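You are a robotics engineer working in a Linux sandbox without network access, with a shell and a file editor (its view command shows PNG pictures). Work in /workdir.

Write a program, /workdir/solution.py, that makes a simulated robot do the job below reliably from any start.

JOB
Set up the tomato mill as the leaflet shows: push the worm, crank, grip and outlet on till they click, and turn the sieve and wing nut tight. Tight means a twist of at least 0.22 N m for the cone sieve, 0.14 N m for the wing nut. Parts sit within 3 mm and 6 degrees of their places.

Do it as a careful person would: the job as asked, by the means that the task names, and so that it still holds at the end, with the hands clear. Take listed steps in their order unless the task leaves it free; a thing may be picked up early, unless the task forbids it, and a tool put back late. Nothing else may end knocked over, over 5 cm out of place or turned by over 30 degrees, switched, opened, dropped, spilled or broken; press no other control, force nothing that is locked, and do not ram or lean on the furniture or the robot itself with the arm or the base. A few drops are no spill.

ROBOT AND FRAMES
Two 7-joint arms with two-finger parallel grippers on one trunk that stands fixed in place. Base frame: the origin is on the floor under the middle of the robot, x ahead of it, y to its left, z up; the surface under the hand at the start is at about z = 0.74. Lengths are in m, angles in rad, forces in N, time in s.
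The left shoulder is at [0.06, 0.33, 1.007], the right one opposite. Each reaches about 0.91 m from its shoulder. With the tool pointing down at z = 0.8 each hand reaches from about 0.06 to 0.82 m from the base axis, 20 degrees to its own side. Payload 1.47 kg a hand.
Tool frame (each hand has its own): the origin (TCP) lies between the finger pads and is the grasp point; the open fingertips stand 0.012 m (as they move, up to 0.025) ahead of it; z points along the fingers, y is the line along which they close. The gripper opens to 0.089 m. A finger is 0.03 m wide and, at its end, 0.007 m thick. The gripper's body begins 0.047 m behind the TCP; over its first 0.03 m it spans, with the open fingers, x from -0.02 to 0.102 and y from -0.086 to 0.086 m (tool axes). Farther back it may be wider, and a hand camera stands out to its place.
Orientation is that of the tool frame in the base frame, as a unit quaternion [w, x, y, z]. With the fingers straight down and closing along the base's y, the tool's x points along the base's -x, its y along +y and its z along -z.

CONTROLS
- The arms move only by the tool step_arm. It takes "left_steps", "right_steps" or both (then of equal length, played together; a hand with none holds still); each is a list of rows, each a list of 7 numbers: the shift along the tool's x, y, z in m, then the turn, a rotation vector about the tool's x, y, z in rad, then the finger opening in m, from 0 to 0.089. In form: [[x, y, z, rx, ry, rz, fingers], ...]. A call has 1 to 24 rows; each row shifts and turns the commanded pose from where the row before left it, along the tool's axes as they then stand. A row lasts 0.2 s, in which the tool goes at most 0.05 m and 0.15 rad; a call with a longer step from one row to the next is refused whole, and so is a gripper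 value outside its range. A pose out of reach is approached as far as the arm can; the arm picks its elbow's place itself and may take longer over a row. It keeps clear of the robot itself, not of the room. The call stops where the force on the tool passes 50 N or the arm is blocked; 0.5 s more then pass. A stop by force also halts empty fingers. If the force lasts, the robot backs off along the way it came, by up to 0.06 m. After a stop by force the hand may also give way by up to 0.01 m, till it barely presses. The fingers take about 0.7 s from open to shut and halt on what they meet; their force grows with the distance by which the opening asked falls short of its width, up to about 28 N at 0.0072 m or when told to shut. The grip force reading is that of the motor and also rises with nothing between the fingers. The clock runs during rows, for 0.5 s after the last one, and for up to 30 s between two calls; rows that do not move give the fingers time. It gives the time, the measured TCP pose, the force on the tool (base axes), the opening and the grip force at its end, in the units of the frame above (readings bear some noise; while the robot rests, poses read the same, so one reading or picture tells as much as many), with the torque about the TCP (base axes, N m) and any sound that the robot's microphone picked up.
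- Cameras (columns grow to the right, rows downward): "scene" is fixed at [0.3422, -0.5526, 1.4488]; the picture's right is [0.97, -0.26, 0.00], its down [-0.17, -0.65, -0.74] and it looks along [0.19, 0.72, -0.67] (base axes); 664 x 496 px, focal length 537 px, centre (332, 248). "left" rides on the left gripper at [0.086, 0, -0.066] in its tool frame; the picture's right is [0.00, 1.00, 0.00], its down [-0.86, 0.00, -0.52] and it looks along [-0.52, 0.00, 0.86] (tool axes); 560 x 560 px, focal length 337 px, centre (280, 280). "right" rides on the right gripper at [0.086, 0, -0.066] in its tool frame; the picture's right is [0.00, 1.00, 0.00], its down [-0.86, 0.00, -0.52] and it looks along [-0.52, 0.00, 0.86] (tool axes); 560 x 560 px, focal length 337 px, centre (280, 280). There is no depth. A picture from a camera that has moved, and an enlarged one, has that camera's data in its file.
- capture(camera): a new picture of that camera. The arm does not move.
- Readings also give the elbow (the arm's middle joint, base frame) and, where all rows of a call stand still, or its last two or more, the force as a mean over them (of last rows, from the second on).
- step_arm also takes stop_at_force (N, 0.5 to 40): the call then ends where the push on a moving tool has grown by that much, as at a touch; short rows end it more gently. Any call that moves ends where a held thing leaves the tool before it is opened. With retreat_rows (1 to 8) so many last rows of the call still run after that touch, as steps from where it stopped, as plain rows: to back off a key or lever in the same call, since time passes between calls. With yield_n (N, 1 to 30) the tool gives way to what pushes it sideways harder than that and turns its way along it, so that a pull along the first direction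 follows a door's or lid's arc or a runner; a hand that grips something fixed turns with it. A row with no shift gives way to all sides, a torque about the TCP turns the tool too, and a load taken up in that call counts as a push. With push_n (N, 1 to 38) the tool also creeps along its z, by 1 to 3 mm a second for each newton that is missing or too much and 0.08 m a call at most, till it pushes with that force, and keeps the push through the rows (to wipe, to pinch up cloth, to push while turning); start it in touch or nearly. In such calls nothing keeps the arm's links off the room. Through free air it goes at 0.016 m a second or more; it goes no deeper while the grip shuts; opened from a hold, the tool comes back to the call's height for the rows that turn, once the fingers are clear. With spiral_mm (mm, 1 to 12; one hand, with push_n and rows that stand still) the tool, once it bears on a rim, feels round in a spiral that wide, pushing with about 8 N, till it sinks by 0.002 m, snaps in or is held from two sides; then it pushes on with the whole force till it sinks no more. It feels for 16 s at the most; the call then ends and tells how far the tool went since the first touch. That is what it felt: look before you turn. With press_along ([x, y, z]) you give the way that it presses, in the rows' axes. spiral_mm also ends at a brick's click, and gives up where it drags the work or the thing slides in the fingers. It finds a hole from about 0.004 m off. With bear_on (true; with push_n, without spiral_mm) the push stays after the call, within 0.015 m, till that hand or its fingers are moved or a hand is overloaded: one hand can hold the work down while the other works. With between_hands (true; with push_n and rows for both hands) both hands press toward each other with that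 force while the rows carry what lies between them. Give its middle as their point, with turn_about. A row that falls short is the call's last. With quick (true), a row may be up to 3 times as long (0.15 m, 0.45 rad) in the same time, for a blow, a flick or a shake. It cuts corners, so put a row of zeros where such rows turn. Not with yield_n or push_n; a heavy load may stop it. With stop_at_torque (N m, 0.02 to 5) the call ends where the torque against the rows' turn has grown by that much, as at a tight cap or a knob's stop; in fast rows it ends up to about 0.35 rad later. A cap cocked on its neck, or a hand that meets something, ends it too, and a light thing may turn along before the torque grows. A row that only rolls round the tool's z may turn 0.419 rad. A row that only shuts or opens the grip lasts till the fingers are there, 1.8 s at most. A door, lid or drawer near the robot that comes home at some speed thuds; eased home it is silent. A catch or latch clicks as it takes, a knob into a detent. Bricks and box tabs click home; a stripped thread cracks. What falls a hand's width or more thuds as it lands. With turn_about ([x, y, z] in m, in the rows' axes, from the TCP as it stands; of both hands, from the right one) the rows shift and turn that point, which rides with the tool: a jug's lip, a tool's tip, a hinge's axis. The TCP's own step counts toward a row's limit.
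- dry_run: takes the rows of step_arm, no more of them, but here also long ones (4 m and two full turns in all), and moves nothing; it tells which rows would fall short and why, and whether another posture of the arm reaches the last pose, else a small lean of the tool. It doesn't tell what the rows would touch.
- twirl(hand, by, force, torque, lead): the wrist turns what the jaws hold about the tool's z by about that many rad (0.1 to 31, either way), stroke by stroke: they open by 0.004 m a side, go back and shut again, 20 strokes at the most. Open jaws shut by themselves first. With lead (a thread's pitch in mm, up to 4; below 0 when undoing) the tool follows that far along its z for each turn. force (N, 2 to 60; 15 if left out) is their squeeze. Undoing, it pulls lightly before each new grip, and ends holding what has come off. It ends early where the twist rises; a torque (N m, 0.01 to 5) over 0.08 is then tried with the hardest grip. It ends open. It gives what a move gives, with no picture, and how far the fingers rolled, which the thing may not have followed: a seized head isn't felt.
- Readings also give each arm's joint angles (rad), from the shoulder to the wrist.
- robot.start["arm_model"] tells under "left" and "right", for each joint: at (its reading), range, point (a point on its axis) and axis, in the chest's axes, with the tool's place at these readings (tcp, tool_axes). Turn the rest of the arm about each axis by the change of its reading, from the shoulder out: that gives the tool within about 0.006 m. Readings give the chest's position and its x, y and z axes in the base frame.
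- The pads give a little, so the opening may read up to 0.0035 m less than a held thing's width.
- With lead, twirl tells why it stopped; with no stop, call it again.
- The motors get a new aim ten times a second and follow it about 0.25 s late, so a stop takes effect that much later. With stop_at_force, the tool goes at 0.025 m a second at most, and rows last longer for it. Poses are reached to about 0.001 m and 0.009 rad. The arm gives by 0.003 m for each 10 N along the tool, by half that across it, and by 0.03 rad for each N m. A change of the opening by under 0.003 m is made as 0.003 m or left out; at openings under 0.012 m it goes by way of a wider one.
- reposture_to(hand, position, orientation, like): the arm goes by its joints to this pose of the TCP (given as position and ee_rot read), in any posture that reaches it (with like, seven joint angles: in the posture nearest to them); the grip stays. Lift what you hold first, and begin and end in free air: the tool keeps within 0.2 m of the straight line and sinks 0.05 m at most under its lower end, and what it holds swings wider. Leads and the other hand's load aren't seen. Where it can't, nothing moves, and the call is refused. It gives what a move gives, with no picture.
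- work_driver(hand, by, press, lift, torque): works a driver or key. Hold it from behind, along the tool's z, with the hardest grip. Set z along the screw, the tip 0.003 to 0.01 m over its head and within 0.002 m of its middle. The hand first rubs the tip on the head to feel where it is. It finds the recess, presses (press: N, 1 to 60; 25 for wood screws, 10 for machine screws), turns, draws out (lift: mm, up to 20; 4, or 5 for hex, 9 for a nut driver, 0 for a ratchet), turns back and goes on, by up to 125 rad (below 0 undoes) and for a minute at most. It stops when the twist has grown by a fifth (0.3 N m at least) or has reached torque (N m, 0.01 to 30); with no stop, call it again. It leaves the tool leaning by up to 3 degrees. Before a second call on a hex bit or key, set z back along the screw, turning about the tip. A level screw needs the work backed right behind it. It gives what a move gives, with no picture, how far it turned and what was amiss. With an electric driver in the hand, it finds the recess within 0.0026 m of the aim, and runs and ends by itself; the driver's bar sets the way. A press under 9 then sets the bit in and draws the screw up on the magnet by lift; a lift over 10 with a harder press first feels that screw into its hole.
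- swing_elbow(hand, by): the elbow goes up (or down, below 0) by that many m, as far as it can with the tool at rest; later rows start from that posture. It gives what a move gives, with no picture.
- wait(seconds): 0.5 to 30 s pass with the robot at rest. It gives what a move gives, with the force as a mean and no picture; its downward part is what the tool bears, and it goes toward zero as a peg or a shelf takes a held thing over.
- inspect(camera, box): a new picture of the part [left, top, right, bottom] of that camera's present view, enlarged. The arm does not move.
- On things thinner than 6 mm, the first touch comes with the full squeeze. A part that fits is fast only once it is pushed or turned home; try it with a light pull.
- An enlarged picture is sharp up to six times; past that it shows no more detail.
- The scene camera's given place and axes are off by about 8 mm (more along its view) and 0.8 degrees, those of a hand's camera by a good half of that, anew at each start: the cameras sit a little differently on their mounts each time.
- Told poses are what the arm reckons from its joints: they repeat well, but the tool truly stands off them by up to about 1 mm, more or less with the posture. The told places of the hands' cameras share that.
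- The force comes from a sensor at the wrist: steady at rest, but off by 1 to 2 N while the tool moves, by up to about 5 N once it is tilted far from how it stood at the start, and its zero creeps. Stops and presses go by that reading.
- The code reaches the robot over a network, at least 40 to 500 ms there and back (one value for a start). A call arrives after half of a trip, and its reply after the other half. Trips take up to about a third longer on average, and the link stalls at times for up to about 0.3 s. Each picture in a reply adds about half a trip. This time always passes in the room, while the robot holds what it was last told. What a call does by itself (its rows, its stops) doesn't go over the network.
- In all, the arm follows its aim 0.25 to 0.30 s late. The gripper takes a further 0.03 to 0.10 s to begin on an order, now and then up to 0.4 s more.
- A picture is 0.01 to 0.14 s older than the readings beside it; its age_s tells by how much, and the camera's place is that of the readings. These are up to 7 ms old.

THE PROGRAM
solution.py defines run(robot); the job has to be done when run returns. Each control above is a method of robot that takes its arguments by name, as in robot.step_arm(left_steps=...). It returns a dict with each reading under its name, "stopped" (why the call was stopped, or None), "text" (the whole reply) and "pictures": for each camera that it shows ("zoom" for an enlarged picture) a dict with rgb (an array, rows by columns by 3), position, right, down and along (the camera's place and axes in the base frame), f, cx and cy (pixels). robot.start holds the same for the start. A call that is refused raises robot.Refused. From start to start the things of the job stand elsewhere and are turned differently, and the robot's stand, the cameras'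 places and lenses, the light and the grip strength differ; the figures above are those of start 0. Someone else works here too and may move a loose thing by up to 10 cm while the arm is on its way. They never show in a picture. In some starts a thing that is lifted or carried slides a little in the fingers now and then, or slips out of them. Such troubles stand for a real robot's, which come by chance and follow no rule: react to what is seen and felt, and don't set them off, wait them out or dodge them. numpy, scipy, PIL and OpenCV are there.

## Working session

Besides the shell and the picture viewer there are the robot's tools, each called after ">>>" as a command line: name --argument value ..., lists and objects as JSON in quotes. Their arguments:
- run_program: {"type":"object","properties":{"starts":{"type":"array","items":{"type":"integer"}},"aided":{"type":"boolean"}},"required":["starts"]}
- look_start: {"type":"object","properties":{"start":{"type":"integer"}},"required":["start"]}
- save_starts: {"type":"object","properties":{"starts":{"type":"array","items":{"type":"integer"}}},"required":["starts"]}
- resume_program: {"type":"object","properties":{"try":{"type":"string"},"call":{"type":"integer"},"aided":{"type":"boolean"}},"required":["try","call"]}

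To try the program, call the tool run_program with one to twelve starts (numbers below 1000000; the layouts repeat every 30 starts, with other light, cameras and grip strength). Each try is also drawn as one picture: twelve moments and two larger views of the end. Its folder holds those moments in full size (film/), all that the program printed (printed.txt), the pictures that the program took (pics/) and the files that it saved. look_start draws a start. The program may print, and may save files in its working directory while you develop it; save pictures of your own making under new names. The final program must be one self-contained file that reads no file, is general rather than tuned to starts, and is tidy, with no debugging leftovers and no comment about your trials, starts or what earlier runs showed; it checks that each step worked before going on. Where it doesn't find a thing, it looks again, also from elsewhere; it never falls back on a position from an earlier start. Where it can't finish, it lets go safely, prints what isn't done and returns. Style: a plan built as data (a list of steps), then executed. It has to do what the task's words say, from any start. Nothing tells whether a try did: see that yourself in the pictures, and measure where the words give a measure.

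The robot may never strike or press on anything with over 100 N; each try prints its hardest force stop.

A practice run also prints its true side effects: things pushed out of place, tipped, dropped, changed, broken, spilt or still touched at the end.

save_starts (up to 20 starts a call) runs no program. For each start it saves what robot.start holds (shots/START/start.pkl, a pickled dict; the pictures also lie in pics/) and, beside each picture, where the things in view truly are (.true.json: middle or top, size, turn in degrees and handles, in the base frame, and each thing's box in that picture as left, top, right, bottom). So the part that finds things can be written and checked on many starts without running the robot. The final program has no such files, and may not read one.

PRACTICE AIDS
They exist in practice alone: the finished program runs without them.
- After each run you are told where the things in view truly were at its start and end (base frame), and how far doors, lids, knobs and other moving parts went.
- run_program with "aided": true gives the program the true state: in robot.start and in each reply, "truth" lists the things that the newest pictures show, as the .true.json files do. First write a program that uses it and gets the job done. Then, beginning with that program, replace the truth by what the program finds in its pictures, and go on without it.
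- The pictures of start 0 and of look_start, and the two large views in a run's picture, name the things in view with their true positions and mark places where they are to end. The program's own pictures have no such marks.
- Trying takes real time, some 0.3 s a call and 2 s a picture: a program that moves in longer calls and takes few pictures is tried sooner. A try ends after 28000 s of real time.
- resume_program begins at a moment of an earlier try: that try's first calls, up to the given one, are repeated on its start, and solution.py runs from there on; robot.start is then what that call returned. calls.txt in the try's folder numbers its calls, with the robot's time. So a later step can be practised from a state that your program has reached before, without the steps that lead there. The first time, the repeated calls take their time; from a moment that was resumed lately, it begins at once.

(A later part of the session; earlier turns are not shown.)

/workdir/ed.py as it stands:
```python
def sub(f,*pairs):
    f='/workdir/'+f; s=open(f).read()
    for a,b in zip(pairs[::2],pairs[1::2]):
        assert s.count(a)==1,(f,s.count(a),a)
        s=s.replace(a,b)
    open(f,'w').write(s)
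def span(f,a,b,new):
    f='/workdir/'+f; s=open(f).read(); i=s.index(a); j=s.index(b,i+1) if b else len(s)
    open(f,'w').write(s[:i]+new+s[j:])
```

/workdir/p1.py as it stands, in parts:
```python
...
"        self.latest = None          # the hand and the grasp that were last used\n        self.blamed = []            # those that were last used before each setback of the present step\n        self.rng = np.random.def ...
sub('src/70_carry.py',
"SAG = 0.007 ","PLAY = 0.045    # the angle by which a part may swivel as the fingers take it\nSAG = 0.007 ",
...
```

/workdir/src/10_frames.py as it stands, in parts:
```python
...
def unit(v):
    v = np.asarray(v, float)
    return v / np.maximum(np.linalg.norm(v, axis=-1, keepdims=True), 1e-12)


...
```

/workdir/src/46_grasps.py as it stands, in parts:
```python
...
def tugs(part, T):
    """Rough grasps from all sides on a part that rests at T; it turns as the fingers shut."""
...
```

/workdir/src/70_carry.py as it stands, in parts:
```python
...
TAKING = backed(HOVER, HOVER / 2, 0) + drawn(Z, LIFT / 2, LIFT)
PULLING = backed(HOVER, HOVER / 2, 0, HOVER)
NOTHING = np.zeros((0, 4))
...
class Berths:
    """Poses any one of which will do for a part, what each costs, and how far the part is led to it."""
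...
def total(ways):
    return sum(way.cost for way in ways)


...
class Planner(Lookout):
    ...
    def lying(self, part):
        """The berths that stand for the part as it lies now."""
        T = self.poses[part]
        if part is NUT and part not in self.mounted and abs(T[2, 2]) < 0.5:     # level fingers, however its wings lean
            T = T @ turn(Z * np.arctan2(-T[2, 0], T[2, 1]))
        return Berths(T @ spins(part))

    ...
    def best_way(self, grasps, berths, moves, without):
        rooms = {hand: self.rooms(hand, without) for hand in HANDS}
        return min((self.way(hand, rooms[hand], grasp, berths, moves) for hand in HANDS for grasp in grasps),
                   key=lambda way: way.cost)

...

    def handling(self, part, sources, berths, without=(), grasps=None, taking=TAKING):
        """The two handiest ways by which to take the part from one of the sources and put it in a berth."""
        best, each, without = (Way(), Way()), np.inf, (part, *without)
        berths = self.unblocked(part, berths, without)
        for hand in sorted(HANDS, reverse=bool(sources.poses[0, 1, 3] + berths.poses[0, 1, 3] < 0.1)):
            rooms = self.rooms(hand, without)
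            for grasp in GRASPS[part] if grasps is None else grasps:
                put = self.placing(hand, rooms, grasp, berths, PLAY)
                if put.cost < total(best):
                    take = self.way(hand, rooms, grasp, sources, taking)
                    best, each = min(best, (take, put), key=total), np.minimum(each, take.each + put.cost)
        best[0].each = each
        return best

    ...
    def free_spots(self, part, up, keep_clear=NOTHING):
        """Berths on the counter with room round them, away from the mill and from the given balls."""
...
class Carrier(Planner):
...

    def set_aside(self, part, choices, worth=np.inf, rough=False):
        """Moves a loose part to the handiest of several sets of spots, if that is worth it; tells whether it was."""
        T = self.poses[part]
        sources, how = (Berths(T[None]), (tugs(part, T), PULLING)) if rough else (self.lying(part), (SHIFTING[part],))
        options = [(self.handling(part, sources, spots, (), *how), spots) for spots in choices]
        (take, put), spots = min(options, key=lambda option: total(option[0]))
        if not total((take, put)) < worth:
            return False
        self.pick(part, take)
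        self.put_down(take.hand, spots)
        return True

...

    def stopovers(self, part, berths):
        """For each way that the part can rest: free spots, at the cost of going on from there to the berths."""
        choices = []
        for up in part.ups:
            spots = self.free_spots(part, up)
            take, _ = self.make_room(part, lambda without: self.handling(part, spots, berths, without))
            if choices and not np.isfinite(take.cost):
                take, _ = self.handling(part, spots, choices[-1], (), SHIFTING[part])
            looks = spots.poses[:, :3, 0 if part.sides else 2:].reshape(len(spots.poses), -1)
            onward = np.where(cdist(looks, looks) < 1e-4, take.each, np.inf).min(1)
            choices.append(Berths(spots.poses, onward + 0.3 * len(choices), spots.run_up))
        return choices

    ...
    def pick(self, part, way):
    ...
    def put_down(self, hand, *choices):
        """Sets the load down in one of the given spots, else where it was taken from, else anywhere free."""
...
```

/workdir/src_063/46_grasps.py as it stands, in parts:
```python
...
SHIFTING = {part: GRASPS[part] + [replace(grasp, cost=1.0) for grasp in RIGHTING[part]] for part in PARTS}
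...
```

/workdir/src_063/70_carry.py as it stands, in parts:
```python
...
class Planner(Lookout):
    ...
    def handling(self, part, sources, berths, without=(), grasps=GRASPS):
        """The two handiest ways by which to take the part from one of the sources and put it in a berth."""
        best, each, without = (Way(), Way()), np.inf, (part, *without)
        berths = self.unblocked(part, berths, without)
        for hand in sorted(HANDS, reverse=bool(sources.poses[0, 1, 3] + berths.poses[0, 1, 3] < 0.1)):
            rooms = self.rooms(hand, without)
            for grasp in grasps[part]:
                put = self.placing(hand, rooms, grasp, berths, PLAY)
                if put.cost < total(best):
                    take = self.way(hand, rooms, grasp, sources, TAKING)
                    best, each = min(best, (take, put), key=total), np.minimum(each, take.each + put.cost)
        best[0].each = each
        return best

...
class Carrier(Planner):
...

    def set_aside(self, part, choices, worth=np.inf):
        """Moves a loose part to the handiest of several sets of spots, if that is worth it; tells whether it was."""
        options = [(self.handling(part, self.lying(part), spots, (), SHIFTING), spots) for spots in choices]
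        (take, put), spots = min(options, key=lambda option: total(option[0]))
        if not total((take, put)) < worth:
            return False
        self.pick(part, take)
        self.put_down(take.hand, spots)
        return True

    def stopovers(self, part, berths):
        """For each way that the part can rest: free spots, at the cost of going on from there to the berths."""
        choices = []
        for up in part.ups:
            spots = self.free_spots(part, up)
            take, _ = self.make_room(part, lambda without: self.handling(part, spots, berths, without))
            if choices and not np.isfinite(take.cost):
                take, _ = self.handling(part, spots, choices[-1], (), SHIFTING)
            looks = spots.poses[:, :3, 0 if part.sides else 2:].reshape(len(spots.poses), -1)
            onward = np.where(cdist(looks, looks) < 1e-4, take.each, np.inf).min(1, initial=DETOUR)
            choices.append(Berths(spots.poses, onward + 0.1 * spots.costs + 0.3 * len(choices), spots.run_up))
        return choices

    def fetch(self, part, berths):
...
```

```bash
cd /workdir && cat src/00_head.py src/10_frames.py src/25_parts.py src/55_bench.py; cat t38.py off.py x0.py x1.py full.py devtail.py
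```

```text
"""Sets up the tomato mill in the order of its leaflet."""
import contextlib
import functools
import itertools
import re
from dataclasses import dataclass, replace

import cv2
import numpy as np
from scipy import ndimage
from scipy.sparse.csgraph import dijkstra
from scipy.spatial import cKDTree
from scipy.spatial.distance import cdist
from scipy.spatial.transform import Rotation

# ---------------------------------------------------------------- frames

X, Y, Z = np.eye(3)
MM = 0.001
TABLE = 0.74
HANDS = ("left", "right")


def first(entry):
    return entry[0]


def unit(v):
    v = np.asarray(v, float)
    return v / np.maximum(np.linalg.norm(v, axis=-1, keepdims=True), 1e-12)


def pose(position=(0, 0, 0), rotation=np.eye(3)):
    T = np.eye(4)
    T[:3, :3], T[:3, 3] = rotation, position
    return T


def shift(x=0.0, y=0.0, z=0.0):
    return pose((x, y, z))


def turn(vector):
    return pose(rotation=cv2.Rodrigues(np.array(vector, float))[0])


def aimed(position, z, x):
    """The pose whose z axis is z and whose x axis lies nearest to x."""
    z = unit(z)
    y = unit(np.cross(z, x))
    return pose(position, np.column_stack([np.cross(y, z), y, z]))


def inverse(T):
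    return pose(-T[:3, :3].T @ T[:3, 3], T[:3, :3].T)


def apply(T, points):
    return np.asarray(points, float) @ T[:3, :3].T + T[:3, 3]


def twist(six):
    """The pose made of a shift (first three numbers) and a rotation vector."""
    return pose(six[:3]) @ turn(six[3:])


def untwist(T):
    return np.r_[T[:3, 3], Rotation.from_matrix(T[:3, :3]).as_rotvec()]


def apart(A, B):
    """Distance and angle between two poses."""
    step = untwist(inverse(A) @ B)
    return np.linalg.norm(step[:3]), np.linalg.norm(step[3:])


def between(A, B, step, angle):
    """Poses on the straight way from A (left out) to B."""
    distance, turned = apart(A, B)
    count = int(max(1, np.ceil(distance / step), np.ceil(turned / angle)))
    whole = untwist(inverse(A) @ B)
    return [A @ twist(whole * k / count) for k in range(1, count + 1)]


def angle_of(a, b):
    return np.arccos(np.clip(unit(a) @ unit(b), -1, 1))


# ---------------------------------------------------------------- the mill and its parts
# The mill's frame lies where the axes of barrel and throat cross: y along the barrel to its mouth, z up.
# A part's frame has z along its axis; each part goes to its seat against its own z. Sizes are in mm.

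AXIS_HEIGHT = 0.130
MILL = Shape(
    lathe([(6.4, -46), (14, -46), (14, -38), (26, -38), (26, -33), (28, -33), (28, -26), (26, -26), (26, 37.2),
           (28, 37.2), (28, 43), (26, 43), (26, 56), (21.2, 56), (21.2, -32), (6.4, -32), (6.4, -46)],
          aimed((0, 0, 0), Y, Z)),
    lathe([(17.6, 18), (22.5, 10), (22.5, 55), (19, 55), (17.6, 53), (17.6, 18)]),
    lathe([(0, -122.6), (26, -122.6), (14, -110), (12, -42), (16, -26), (0, -26)], shift(y=0.006)),
    prism(rounded(42.6, 39, 1.5, 3), -130, -122.6, shift(y=0.006)))
LEAFLET = Shape(prism([(0, -210), (2, -210), (2, 210), (0, 210)], 0, 297, shift(z=0.006) @ turn(Y * np.pi / 6)))
WORM_REST = Shape(prism(rounded(50, 24, 1, 2), 0, 4),
                  *[prism([(8, 4), (24, 4), (24, 16), (20, 21.5)], low, low + 14, aimed((0, 0, 0), side * X, side * Y))
                    for side in (1, -1) for low in (-41, 27)])


def worm_shape():
    z = np.linspace(61.8, 232.5, 150)[:, None]
    round_it = np.arange(16) * 2 * np.pi / 16
    angle = round_it + 2 * np.pi * (z - 62) / 20
    crest, core = np.interp(z, (147.5, 233), (20.55, 10.9)), np.interp(z, (147.5, 233), (12.3, 6.5))
    radius = core + (crest - core) * (0.5 + 0.5 * np.cos(round_it)) ** 1.9
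    rings = np.stack([radius * np.cos(angle), radius * np.sin(angle), z + 0 * angle], -1) * MM
    return Shape(lathe([(0, 0), (3.1, 0), (3.9, 0.8), (3.9, 15.4), (5.2, 15.4), (6, 16.2), (6, 62), (0, 62)], sides=24),
                 smooth=[np.concatenate([rings[:1] * Z, rings, rings[-1:] * Z])])


def crank_shape():
    return Shape(lathe([(6.3, 0), (12.5, 0), (12.5, 20), (6.3, 20), (6.3, 0)]),
                 prism([(10, -7), (80, -7), (80, 7), (10, 7)], 8.2, 15.8),
                 lathe([(0, 4.5), (12.5, 4.5), (12.5, 19.5), (4, 19.5), (4, 49.2), (3.2, 50), (0, 50)], shift(0.09)))


def nut_shape():
    wing = [(9.8, 3.6), (21, 10.9), (21, 22.9), (19, 24.7), (14.3, 24.7), (12.2, 22.9), (9.15, 13.8)]
    return Shape(lathe([(4.3, 0), (10, 0), (10, 13.8), (4.3, 13.8), (4.3, 0)]),
                 *[prism(wing, -2, 2, aimed((0, 0, 0), -side * Y, side * X)) for side in (1, -1)])


def dish_shape():
    levels = ((5.4, 0, 16), (1.8, 1.5, 16), (0, 5.6, 16), (0, 34.6, 16), (1.4, 36, 14.6), (2.7, 36, 13.3),
              (4.1, 34.6, 11.9), (4.6, 4, 11.4))
    rings = [np.c_[rounded(42.8 - inset, 57.9 - inset, corner), np.full(20, z)] for inset, z, corner in levels]
    return Shape(smooth=[MM * np.array([rings[0] * Z, *rings, rings[-1] * Z])])


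def pusher_shape():
    return Shape(smooth=[lathe([(0, 0), (11, 0), (13.2, 2.2), (13.2, 27), (17.6, 27), (19, 28.4), (19, 33.8), (17.6, 35.2),
                                (11, 35.2), (9, 68.2), (14, 90.5), (14, 106.9), (12.1, 110.1), (7.3, 112.3), (0, 113)])])


def turned_shape(*profile):
    return Shape(lathe(profile + profile[:1] * (profile[0][0] > 0)))


def dome(radius, top):
    """The rounded end of a wooden part."""
    return (radius, top - 6), (radius - 0.8, top - 3), (radius - 3, top - 0.8), (radius - 6, top), (0, top)


def seat(y, z, along, across=-Z):
    return aimed((0, y * MM, z * MM), along, across)


@dataclass(eq=False)
class Part:
    name: str
    shape: Shape
    colour: tuple       # red against green and green against blue, beside the counter's
    seat: np.ndarray    # its pose on the mill
    travel: float       # how far it slides to its seat
    sides: int          # how often it looks the same in a turn about its axis; 0 if it is round
    ups: tuple          # the directions that can point up where it rests, the usual one first
    proud: float = 0.0  # how far it stands off its seat until it is made fast
    turns: float = 0.0  # the length of its thread
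    twist: float = 0.0  # the torque at which it counts as tight


STEEL, WHITE, RED, WOOD = (-0.01, -0.01), (0.015, 0.04), (0.77, 0.08), (0.14, 0.21)
BRASS, GREEN = (0.105, 0.3), (-0.115, 0.12)
WORM = Part("worm", worm_shape(), WHITE, seat(-91.3, 0, Y), 0.1473, 0, (-X,), proud=0.0012)
BUSH = Part("bush", turned_shape((7.4, 0), (14, 0), (14, 10), (7.4, 10), (6.4, 9), (6.4, 1)),
            BRASS, seat(-46, 0, -Y), 0.0453, 0, (Z, X))
CRANK = Part("crank", crank_shape(), STEEL, seat(-56.3, 0, -Y), 0.035, 1, (Y, -Y, Z - 0.05 * X), proud=0.0012)
NUT = Part("wing nut", nut_shape(), STEEL, seat(-76.6, 0, -Y), 0.0147, 2, (Z, Y), proud=0.0038, turns=3, twist=0.14)
GRIP = Part("grip", turned_shape((0, 30), (4.3, 30), (4.3, 0), (10, 0), (12.5, 31), *dome(12.5, 57)),
            WOOD, seat(-76.4, -90, -Y), 0.030, 0, (Z, X + 0.08 * Z, -Z), proud=0.0012)
SIEVE = Part("sieve", turned_shape((26.4, 0), (29.7, 0), (29.7, 12), (24, 12), (24, 16), (14.8, 98), (14.5, 109),
                                   (11.8, 109), (21.2, 16), (21.2, 9), (26.4, 9)),
             STEEL, seat(47.6, 0, Y), 0.093, 0, (Z, X - 0.157 * Z), proud=0.003, turns=0.5, twist=0.22)
OUTLET = Part("outlet", turned_shape((15.3, 0), (18.5, 0), (18.5, 21.5), (21, 38), (17.5, 38), (15.3, 21.5)),
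              RED, seat(146.5, 0, Y), 0.010, 0, (Z, X + 0.066 * Z, -Z), proud=0.0012)
HOPPER = Part("hopper", turned_shape((14.4, 0), (17.2, 0), (17.2, 14), (20.5, 14), (61.3, 55.5), (61.3, 76),
                                     (58.3, 76), (58.3, 58), (22, 22), (14.4, 22)),
              RED, seat(0, 37.4, Z, X), 0.0176, 0, (Z, X + 0.795 * Z, -Z))
PUSHER = Part("pusher", pusher_shape(), WOOD, seat(0, 31.5, Z, X), 0.082, 0, (Z, X - 0.07 * Z))
DISH = Part("dish", dish_shape(), WHITE, seat(102.7, -130, Z, Y), 0.0, 2, (Z,))
CUP = Part("cup", turned_shape((0, 0), (25, 0), (28.1, 45.2), (27, 46), (25.1, 46), (22.5, 4), (0, 4)),
           GREEN, seat(187.7, -130, Z, X), 0.0, 0, (Z, X + 0.077 * Z, -Z))
PARTS = (HOPPER, OUTLET, CUP, PUSHER, GRIP, BUSH, SIEVE, DISH, WORM, CRANK, NUT)


def resting(part, up, height=None):
    """The part's pose where it rests with its middle over the origin; its z axis leans toward x."""
    T = inverse(aimed((0, 0, 0), up, X if abs(unit(up)[2]) > 0.9 else Z))
    middle = apply(T, part.shape.middle)
    lift = -apply(T, part.shape.corners)[:, 2].min() if height is None else height - middle[2]
    return shift(-middle[0], -middle[1], TABLE + lift) @ T


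def rests_of(part, usual):
    """The poses in which to look for a part: as it is laid out, or any way that it can come to lie."""
    lying = [resting(part, up) for up in part.ups[:1 if usual else None]]
    if part is WORM:
        lying = [resting(part, -X, 0.026 if usual else 0.022)]
    if part is NUT and not usual:
        lying += [resting(part, Y + 0.3 * side * X) for side in (1, -1)]
    rests = []
    for T in lying:
        upright = abs(T[2, 2]) > 0.99
        sides = part.sides if upright else 1
        count = int(2 * np.pi * np.clip(part.shape.radius, 0.03, 0.06) / (0.007 * sides)) if sides else 1
        rests += [turn(Z * 2 * np.pi * k / (count * max(sides, 1))) @ T for k in range(count)]
    return rests


# ---------------------------------------------------------------- the bench: what stands where

def other(hand):
    return HANDS[1 - HANDS.index(hand)]


def load_balls(part, T=np.eye(4)):
    """A part as small balls, in the frame in which T gives its pose."""
    points = apply(T, part.shape.skin[::len(part.shape.skin) // 250 + 1])
    return np.c_[points, np.full(len(points), 0.002)]


def swept(poses, balls):
    """The balls as each of the poses carries them, in one list."""
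    return np.c_[spread_out(poses, balls[:, :3]).reshape(-1, 3), np.tile(balls[:, 3], len(poses))]


def viewpoints(target, distance, azimuths, elevations):
    """Camera poses that look at the target from the given directions (degrees), rolled every way."""
    poses = []
    for azimuth, elevation in np.radians(list(itertools.product(azimuths, elevations))):
        out = np.array([np.cos(azimuth) * np.cos(elevation), np.sin(azimuth) * np.cos(elevation), np.sin(elevation)])
        level = aimed(target + distance * out, -out, (-np.sin(azimuth), np.cos(azimuth), 0))
        poses += [level @ turn(Z * roll) for roll in np.radians(degrees(0, 330, 30))]
    return np.array(poses)


class Bench:
    """Knows where the mill and its parts are, and moves the arms among them."""

    def __init__(self, rig):
        self.rig = rig
        self.mill = None
        self.floor = TABLE + 0.12   # the arms stay above this until the parts are found
        self.fixtures = []          # (shape, pose) of the mill, the leaflet and the worm's rest
        self.poses = {}             # of the parts that no hand holds
        self.held = {}              # for a hand, its part and the part's pose in the tool's frame
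        self.taken_from = {}        # for a part, its pose when it was last picked up
        self.spun = {}              # and how its grasp was then turned about its axis
        self.mounted = []           # the parts that are on the mill or in their places
        self.latest = None          # the hand and the grasp that were last used
        self.blamed = []            # those that were last used before each setback of the present step
        self.rng = np.random.default_rng(1)
        self.homes = {}             # for a hand, the posture in which it waits

    def things(self, *but):
        return self.fixtures + [(part.shape, T) for part, T in self.poses.items() if part not in but]

    def loose(self, *but):
        return [part for part in self.poses if part not in self.mounted and part not in but]

    def carried(self, hand):
        """The hand with its load, as balls in the tool's frame."""
        balls = hand_balls(self.rig.gap(hand))
        return np.concatenate([balls, load_balls(*self.held[hand])]) if hand in self.held else balls

    def room(self, things, beside=None, posture=None):
        """The room with the given things in it, and with the arm named by beside, as it is or in a posture."""
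        if beside is None:
            return Room(self.mill, self.floor, things)
        arm, q = self.rig.arms[beside], self.rig.joints(beside) if posture is None else posture
        balls = np.concatenate([np.c_[arm.bulk(q)[0], arm.radii], swept(arm.tcp(q), self.carried(beside)[::2])])
        return Room(self.mill, self.floor, things, balls)

    def travel(self, hand, q, make_way=True):
        """Takes an arm to a posture. The other arm is parked first if it is in the way."""
        rig, arm = self.rig, self.rig.arms[hand]
        if np.abs(rig.joints(hand) - q).max() < 0.03:
            return
        if make_way and self.in_the_way(hand, np.linspace(rig.joints(hand), q, 8)[1:]):
            self.park(other(hand))
        room, balls = self.room(self.things(), other(hand)), self.carried(hand)
        path = route(arm, room, rig.joints(hand), q, balls, hand in self.held, self.rng)
        if path is None:
            raise Setback(f"the {hand} arm finds no free way")
        for posture in path:
            rig.swing(hand, posture, room, balls)
        rig.rest()

    def in_the_way(self, hand, q):
        """Whether the other arm is near this one in any of the postures."""
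        arm, second = self.rig.arms[hand], self.rig.arms[other(hand)]
        bulk = np.concatenate([*arm.bulk(q), arm.tcp(q)[:, :3, 3]])
        beside = np.concatenate([*second.bulk(self.rig.joints(other(hand))), [self.rig.tool(other(hand))[:3, 3]]])
        return cdist(bulk, beside).min() < 0.2

    def home(self, hand):
        """The posture in which an arm waits at its side and overlooks the counter."""
        if hand not in self.homes:
            y = self.mill[1, 3] + (0.34 if hand == "left" else -0.36)
            x = min(0.3, self.mill[0, 3] - 0.25)
            middle = apply(self.mill, (-0.08, 0.2 if hand == "left" else 0, -AXIS_HEIGHT))
            cameras = [aimed((x, y, z), middle - (x, y, z), X) @ turn(Z * roll)
                       for z in (1.17, 1.22) for roll in np.radians(degrees(0, 330, 30))]
            self.homes[hand] = self.handiest(hand, np.array(cameras) @ inverse(CAMERA), 0.0, self.room(self.fixtures))
        return self.homes[hand]

    def park(self, hand):
        if apart(self.rig.tool(hand), self.rig.arms[hand].tcp(self.home(hand))[0])[0] > 0.02:
            self.travel(hand, self.home(hand), make_way=False)

    def handiest(self, hand, tools, costs, room):
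        """The posture for the handiest of the tool poses."""
        costs = costs + crowding(room.around(tools, self.carried(hand)) - 0.015, 0.025)
        fitting = np.isfinite(costs)
        reach, q = follow(self.rig.arms[hand], room, tools[fitting, None], self.rig.joints(hand))
        if not np.isfinite(reach).any():
            raise Setback(f"the {hand} hand cannot get where it is needed")
        return q[np.argmin(costs[fitting] + reach)]

    def look_from(self, hand, cameras, costs=0.0):
        tools = cameras @ inverse(self.rig.eyes[hand].mount)
        self.travel(hand, self.handiest(hand, tools, costs, self.room(self.things())))


from off import *; from off import _desc
import io,contextlib
for r,n,p in (('063_start10',361,NUT),('063_start11',397,NUT),('063_start12',195,BUSH),('063_start5',416,NUT),('063_start7',729,GRIP),('063_start9',965,GRIP),('060_start24',385,GRIP),('062_start0',551,SIEVE),('062_start6',118,WORM)):
    b=state(r,n); T=b.poses[p]; t=time.time()
    with contextlib.redirect_stdout(io.StringIO()):
        up = max(p.ups, key=lambda up: (b.lying(p).poses[:, 2, :3] @ unit(up)).max())
        w0=b.handling(p,b.lying(p),b.free_spots(p,p.ups[0]),(),SHIFTING[p])
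        w1=b.handling(p,b.lying(p),b.free_spots(p,up),(),SHIFTING[p]); t=time.time()
        w2=b.handling(p,Berths(T[None]),b.free_spots(p,T[2,:3]),(),tugs(p,T),PULLING)
    print(r,p.name,np.round(rel(b,T@pose(p.shape.middle))[:2]),'%.1f %.1f'%(total(w0),total(w1)),_desc(w2[0]),'%.0fs'%(time.time()-t),flush=True)
import os; os.environ['OMP_NUM_THREADS']='1'
from dev import *
load(globals(),'[0-8]')
exec(open('/workdir/devtail.py').read()); exec(open('/workdir/x0.py').read())
from mont import marr
def state(run,n):
    so=sys.stdout; cwd=os.getcwd(); os.chdir('/tmp'); b=begin(None,glob.glob(f'/workdir/runs/{run}*/state_{n}.pkl')[0]); sys.stdout=so; os.chdir(cwd); return b
def pic(f):
    d=json.load(open(f[:-4]+'.json')); d['rgb']=np.array(Image.open(f).convert('RGB')); return d
def mkeye(d):
    e=Eye.__new__(Eye); e.__dict__.update(d); return e
def runviews(r,only=None):
    d=sorted(glob.glob(f'/workdir/runs/{r}*'))[-1]; fs=[f for f in sorted(glob.glob(d+'/pics/*.png'),key=lambda f:int(os.path.basename(f).split('_')[0])) if '/000_' not in f]
    M=pickle.load(open(d+'/meta.pkl','rb')); fs=fs[-len(M):]
    return {m['n']:View(pic(f),mkeye(m['eye']),m['gap']) for m,f in zip(M,fs) if m and (only is None or m['n'] in only)}
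def resume(robot,run,n,call=None):
    import glob
    b=begin(robot,glob.glob(f'/workdir/runs/{run}*/state_{n}.pkl')[0])
    if call: NC[0]=call
    b.rig.readings.update(robot.start)
    return b,b.rig
def tr(b,hand,name):
    b.rig.picture(hand); truth(b,name)
def mv(b,hand,d,n=1,still=0,**o):
    r=b.rig; P('mv',np.array(d)); return r.rows(hand,[np.r_[r.tool(hand)[:3,:3].T@np.array(d)*MM/n,0,0,0]]*n+[np.zeros(6)]*still,**o)
_ts=Fitter.take_stock
def _ts2(self,part):
    snapshot(self,'setback'); _ts(self,part)
Fitter.take_stock=_ts2
_print=print
def print(*a,**k):
    e=sys.exc_info()[1]
    if e is not None and not isinstance(e,Setback) and type(e).__name__!='Refused': traceback.print_exc(file=sys.stdout)
    _print(*a,**k)
def steps(b,first,last=99,tries=1):
    global TRIES; TRIES=tries
    if isinstance(first,Part): first=[s.part for s in PLAN].index(first)
    if isinstance(last,Part): last=[s.part for s in PLAN].index(last)
    for st in PLAN[first:last+1]:
        P('=====',st.words)
        try: ok=carry_out(b,st)
        except Exception: traceback.print_exc(file=sys.stdout); ok=False
        if b.mill is not None: ORG[:]=b.mill[:3,3]
        snapshot(b,(st.part.name if st.part else 'survey')+(' done' if ok else ' FAILED'))
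        if not ok: break
# deliberate drops, to practise the recovery
DROP=[]; FLAG=[None]; BB=[None]; RNG=[None]
_route=route
def route(arm,room,start,goal,balls,laden,rng):
    path=_route(arm,room,start,goal,balls,laden,rng); b=BB[0]
    hand=next(h for h in HANDS if b.rig.arms[h] is arm)
    if path is None or not laden or b.held[hand][0] not in DROP: return path
    DROP.remove(b.held[hand][0]); FLAG[0]=hand
    q=np.concatenate([[start],path]); s=np.r_[0,np.cumsum(np.abs(np.diff(q,axis=0)).max(1))]; u=min(RNG[0].uniform(0.1,1.3),0.999)*s[-1]
    return np.array([*q[1:][s[1:]<u],[np.interp(u,s,c) for c in q.T]])
_rest=Rig.rest
def _rest2(self):
    hand,FLAG[0]=FLAG[0],None
    if hand in BB[0].held:
        p=BB[0].held[hand][0]; P('TESTDROP',p.name,(apply(BB[0].load(hand),p.shape.middle)-ORG)*1000)
        self.grip(hand,self.gap(hand)+0.005); self.grip(hand,0); raise Setback('test drop of the '+p.name)
    _rest(self)
Rig.rest=_rest2
_se=Fitter.search
def _se2(self,part,near=None):
    _se(self,part,near); T=self.poses[part]; P('FOUND',part.name,np.round((apply(T,part.shape.middle)-ORG)*1000),'up',T[2,:3])
Fitter.search=_se2
def run(robot):
    b=BB[0]=begin(robot); RNG[0]=np.random.default_rng(int(time.time()*1000)%100000)
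    DROP.extend([BUSH,NUT,GRIP,GRIP]*2)
    steps(b,0,GRIP,8)
    carry_out(b,LAST)
NDROP=4
def run(robot):
    b=begin(robot)
    steps(b,0,99,5)
    carry_out(b,LAST)
# ======== development harness
import sys,pickle,time,traceback,types
from PIL import Image
NC=[0]; T00=time.time()
def P(*a): print(f'[{NC[0]:3d}]',*a)
_call=Rig.call
def _logged(self,control,**kw):
    t=time.time()
    try: r=_call(self,control,**kw)
    except Setback as e: P('REFUSED',e); raise
    NC[0]+=1
    if VERB and control not in('capture','inspect'):
        h=kw.get('hand') or next((h for h in HANDS if h+'_steps' in kw),None) or getattr(self,'_h','left'); self._h=h
        o={k:v for k,v in kw.items() if k not in('hand','position','orientation','like','left_steps','right_steps')}
        extra=''
        if 'like' in kw: extra='dq %.2f'%np.abs(self.joints(h)-kw['like']).max()+f' like={np.array(kw["like"])} q={self.joints(h)}'
        snd=[l for l in r['text'].split('\n') if not l.startswith(('t:','left_','right_','chest','truth'))]
        print(f'    {NC[0]} t={r["t"]} {control} {h[0]} {o or ""} p={(self.tool(h)[:3,3]-ORG)*1000} F={self.force(h)} M={self.torque(h)} g={self.gap(h)*1000:.1f}/{r[h+"_gripper_force"]} {extra} {"STOP" if r["stopped"] else ""} {" | ".join(snd)[:700]}')
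    return r
Rig.call=_logged
_pic=Rig.picture; META=[]
def _pic2(self,hand,*a,**k):
    v=_pic(self,hand,*a,**k)
    if v is not None:
        META.append(dict(n=NC[0],hand=hand,eye=dict(v.eye.__dict__),gap=v.gap,told=v.told,f=v.f,centre=v.centre)); pickle.dump(META,open('meta.pkl','wb')); self.last=v
    return v
Rig.picture=_pic2
VERB=True; ORG=np.zeros(3)
def draw(v,shape,T,im=None,things=(),n=400):
    im=v.rgb.copy() if im is None else im
    s=Sight(v,shape,lambda x:inverse(v.camera)@T,v.cover(things),n); _,px,n,c=s.trace(0); su=s.support(0)
    for p,k in zip(px,su): cv2.circle(im,tuple(np.round(p*16).astype(int).tolist()),10,(0,255,0) if k>0.4 else (0,80,255),-1,cv2.LINE_AA,4)
    return im
def saveim(im,name): Image.fromarray(im).save(f'{NC[0]:03d}_{name}.jpg',quality=88)
BYNAME={p.name:p for p in PARTS}
def snapshot(b,tag):
    shapes={id(v):k for k,v in globals().items() if isinstance(v,Shape)}
    r=b.rig
    pickle.dump(dict(n=NC[0],start=START[0],eyes={h:e.__dict__ for h,e in r.eyes.items()},asked=r.asked,trim=r.trim,readings={k:v for k,v in r.readings.items() if k!='pictures'},mill=b.mill,fixtures=[(shapes[id(s)],T) for s,T in b.fixtures],poses={p.name:T for p,T in b.poses.items()},held={h:(v[0].name,)+tuple(v[1:]) for h,v in b.held.items()},mounted=[p.name for p in getattr(b,'mounted',[])],homes=b.homes,spun={p.name:T for p,T in b.spun.items()},taken={p.name:T for p,T in b.taken_from.items()},clicked=r.clicked),open(f'state_{NC[0]}.pkl','wb')); P('SNAPSHOT',tag,f'real {time.time()-T00:.0f}s cpu {time.process_time():.0f}s')
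START=[None]
def begin(robot,state=None,cls=None):
    sys.stdout=open('log.txt','w',buffering=1); np.set_printoptions(precision=2,suppress=True,linewidth=220)
    cls=cls or globals().get('Fitter',Lookout)
    if state is None:
        START[0]={k:v for k,v in robot.start.items()}; return cls(Rig(robot))
    S=pickle.load(open(state,'rb')); START[0]=S['start']; NC[0]=S['n']
    rig=Rig(types.SimpleNamespace(start=S['start'])); rig.robot=robot; [rig.eyes[h].__dict__.update(S['eyes'][h]) for h in HANDS]; rig.asked,rig.trim=S['asked'],S['trim']; rig.readings=S['readings']
    b=cls(rig); b.mill=S['mill']; b.fixtures=[(globals()[k],T) for k,T in S['fixtures']]; b.poses={BYNAME[k]:T for k,T in S['poses'].items()}; b.held={h:(BYNAME[v[0]],)+v[1:] for h,v in S['held'].items()}; b.mounted=[BYNAME[k] for k in S['mounted']]
    ORG[:]=b.mill[:3,3]; b.floor=TABLE; b.homes=S.get('homes',{}); b.spun={BYNAME[k]:T for k,T in S.get('spun',{}).items()}; b.taken_from={BYNAME[k]:T for k,T in S.get('taken',{}).items()}; rig.clicked=S.get('clicked',False)
    return b
def rel(b,T,ref=np.eye(4)):
    R=b.mill@ref; return np.r_[(b.mill[:3,:3].T@(T[:3,3]-R[:3,3]))*1000,np.degrees(Rotation.from_matrix(T[:3,:3]@R[:3,:3].T).as_rotvec())]
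_cl=Lookout.close_look
def _cl2(self,hand,part,guess,*a):
    s,T=_cl(self,hand,part,guess,*a); r=self.rig
    P('close_look',hand,part.name,round(float(s),2),(apply(T,part.shape.middle))*1000,'moved',np.array(apart(T,guess))*(1000,57.3))
    if 'zoom' in r.readings['pictures']: saveim(draw(View(r.readings['pictures']['zoom'],r.eyes[hand],r.gap(hand)),part.shape,T,things=self.things(part)),'look_'+part.name.replace(' ',''))
    return s,T
Lookout.close_look=_cl2
def truth(b,name):
    for t in (b.rig.readings.get('truth') or {}).get('things',[]) if isinstance(b.rig.readings.get('truth'),dict) else b.rig.readings.get('truth') or []:
        if t['name'].endswith(name): P('TRUTH',t['name'],(np.array(t['centre'])-ORG)*1000,'yaw',t['yaw'],'tilt',t['tilt'],{k:v for k,v in t.items() if k not in('name','centre','size','yaw','tilt','foot_top_z','box')})
def shot(b,hand,name,point=None,radius=None):
    v=b.rig.picture(hand,point,radius)
    if v is not None: saveim(v.rgb,name)
    return v
def scene(b,name,p=(0,0,0),r=0.12):
    c=START[0]['pictures']['scene']; d=apply(b.mill,p)-c['position']; z=d@c['along']; u,v=c['cx']+c['f']*(d@c['right'])/z,c['cy']+c['f']*(d@c['down'])/z; h=r*c['f']/z
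    saveim(b.rig.call('inspect',camera='scene',box=[int(u-h),int(v-h*.75),int(u+h),int(v+h*.75)])['pictures']['zoom']['rgb'],name); META.append(None)
_ll=Carrier.look_at_load
def _ll2(self,hand,*a,**k):
    part,T0=self.held[hand]; s=_ll(self,hand,*a,**k); v=self.rig.last
    if hand in self.held:
        T=self.held[hand][1]; P('load',part.name,s,'change in tool',untwist(T@inverse(T0))*np.repeat((1000,57.3),3),'middle',(apply(v.tool@T,part.shape.middle)-ORG)*1000)
        saveim(draw(v,part.shape,v.tool@T),'load_'+part.name.replace(' ','')); truth(self,part.name)
    return s
Carrier.look_at_load=_ll2

def _desc(a):
    if isinstance(a,Part): return a.name
    if isinstance(a,Way): return 'Way(inf)' if not np.isfinite(a.cost) else 'Way(%.2f %s w%.0f tilt%.0f at %s z %s)'%(a.cost,a.hand,a.grasp.width*1000,np.degrees(angle_of(-a.grasp.tool[:3,2],Z)),np.round((a.place[:3,3]-ORG)*1000),a.tools[0][:3,2])
    if isinstance(a,(tuple,list)): return '('+' '.join(map(_desc,a))+')'
    if isinstance(a,(str,bool,np.bool_)) or a is None: return str(a)
    return '.'
def _trace(cls,name,enter=True):
    f=getattr(cls,name)
    def g(self,*a,**k):
        t=time.process_time()
        if enter: P('>',name,_desc(a)[:80])
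        out=f(self,*a,**k)
        if not enter or out is not None: P('<',name,_desc(a)[:60],_desc(out),'cpu %.1f'%(time.process_time()-t))
        return out
    setattr(cls,name,g)
for _n in 'set_aside pick put_down line_up slide put_on lead_on true_up click tighten check search'.split(): _trace(Fitter,_n)
for _n in 'handling turning_way glance boxed_in'.split(): _trace(Fitter,_n,False)
_som=Fitter.see_on_mill
def _som2(self,part,**k):
    try: _som(self,part,**k)
    finally:
        v=self.rig.last; T=self.poses.get(part,self.seat_of(part)); s=Sight(v,part.shape,lambda x:inverse(v.camera)@T,v.cover(self.things(part)),300).support(0); off=inverse(self.seat_of(part))@T
        P('on mill',part.name,'%.2f'%(s.sum()/(len(s)+10)),len(s),off[:3,3]*1000,'tilt %.1f roll %.1f'%(np.degrees(angle_of(off[:3,2],Z)),np.degrees(roll_of(off))),'middle',(apply(T,part.shape.middle)-ORG)*1000); truth(self,part.name)
        saveim(draw(v,part.shape,T,things=self.things(part)),'on_'+part.name.replace(' ',''))
Fitter.see_on_mill=_som2
_tw=Rig.twisting
def _tw2(self,h,T):
    t=_tw(self,h,T); P('twist %.3f'%t); return t
Rig.twisting=_tw2
```

```bash
cd /workdir && cat > /tmp/p.py <<'EOF'
from ed import *
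span('src/70_carry.py','    def set_aside(self','    def stopovers(self','''    def set_aside(self, part, choices, worth=np.inf):
        """Moves a loose part to the handiest of several sets of spots, if that is worth it; tells whether it was."""
        options = [(self.handling(part, self.lying(part), spots, (), SHIFTING[part]), spots) for spots in choices]
        (take, put), spots = min(options, key=lambda option: total(option[0]))
        if not total((take, put)) < worth:
            return False
        self.pick(part, take)
        self.put_down(take.hand, spots)
        return True

    def clear_away(self, part, keep_clear=NOTHING):
        """Moves a loose part to a free spot as it rests, if need be by a rough grasp; tells whether it could."""
        T, up = self.poses[part], max(part.ups, key=lambda up: (self.lying(part).poses[:, 2, :3] @ unit(up)).max())
        if self.set_aside(part, [self.free_spots(part, up, keep_clear)]):
            return True
        way = self.best_way(tugs(part, T), Berths(T[None]), PULLING, (part,))
        if not np.isfinite(way.cost):
            return False
        self.pick(part, way)
        self.put_down(way.hand, self.free_spots(part, T[2, :3], keep_clear))
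        return True

''')
sub('src/70_carry.py',', grasps=None, taking=TAKING):',', grasps=None):','grasp, sources, taking)','grasp, sources, TAKING)')
EOF
cat ed.py; PYTHONPATH=. python /tmp/p.py; grep -n "def stopovers" -B3 -A2 src/70_carry.py
sed -i 's/w2=b.handling(p,Berths(T\[None\]),b.free_spots(p,T\[2,:3\]),(),tugs(p,T),PULLING)/w2=[b.best_way(tugs(p,T),Berths(T[None]),PULLING,(p,))]/' t38.py; timeout 560 python t38.py
```

```text
def sub(f,*pairs):
    f='/workdir/'+f; s=open(f).read()
    for a,b in zip(pairs[::2],pairs[1::2]):
        assert s.count(a)==1,(f,s.count(a),a)
        s=s.replace(a,b)
    open(f,'w').write(s)
def span(f,a,b,new):
    f='/workdir/'+f; s=open(f).read(); i=s.index(a); j=s.index(b,i+1) if b else len(s)
    open(f,'w').write(s[:i]+new+s[j:])
216-        self.put_down(way.hand, self.free_spots(part, T[2, :3], keep_clear))
217-        return True
218-
219:    def stopovers(self, part, berths):
220-        """For each way that the part can rest: free spots, at the cost of going on from there to the berths."""
221-        choices = []
063_start10 wing nut [-10.  91.] inf inf Way(inf) 2s
063_start11 wing nut [ -84. -116.] inf 1.8 Way(0.67 right w25 tilt90 at [ -83. -104. -120.] z [ 0. -0. -1.]) 7s
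063_start12 bush [141.  46.] inf inf Way(inf) 1s
063_start5 wing nut [  7. -54.] inf inf Way(inf) 2s
063_start7 grip [-30.  28.] inf inf Way(1.86 left w59 tilt95 at [ -56.   17. -120.] z [ 0.45 -0.55 -0.71]) 2s
063_start9 grip [ 14. -80.] inf 4.4 Way(1.64 left w54 tilt119 at [  14. -108. -118.] z [ 0.5   0.5  -0.71]) 2s
060_start24 grip [ -77. -210.] inf 2.5 Way(1.41 left w58 tilt102 at [ -53. -197. -118.] z [-0.01 -0.42 -0.91]) 2s
062_start0 sieve [-31. 213.] 3.4 2.7 Way(2.05 left w71 tilt97 at [ -32.  159. -101.] z [-0. -0. -1.]) 1s
062_start6 worm [-190.  205.] inf inf Way(1.29 left w73 tilt98 at [-173.   91.  -87.] z [-0.  0. -1.]) 1s
```

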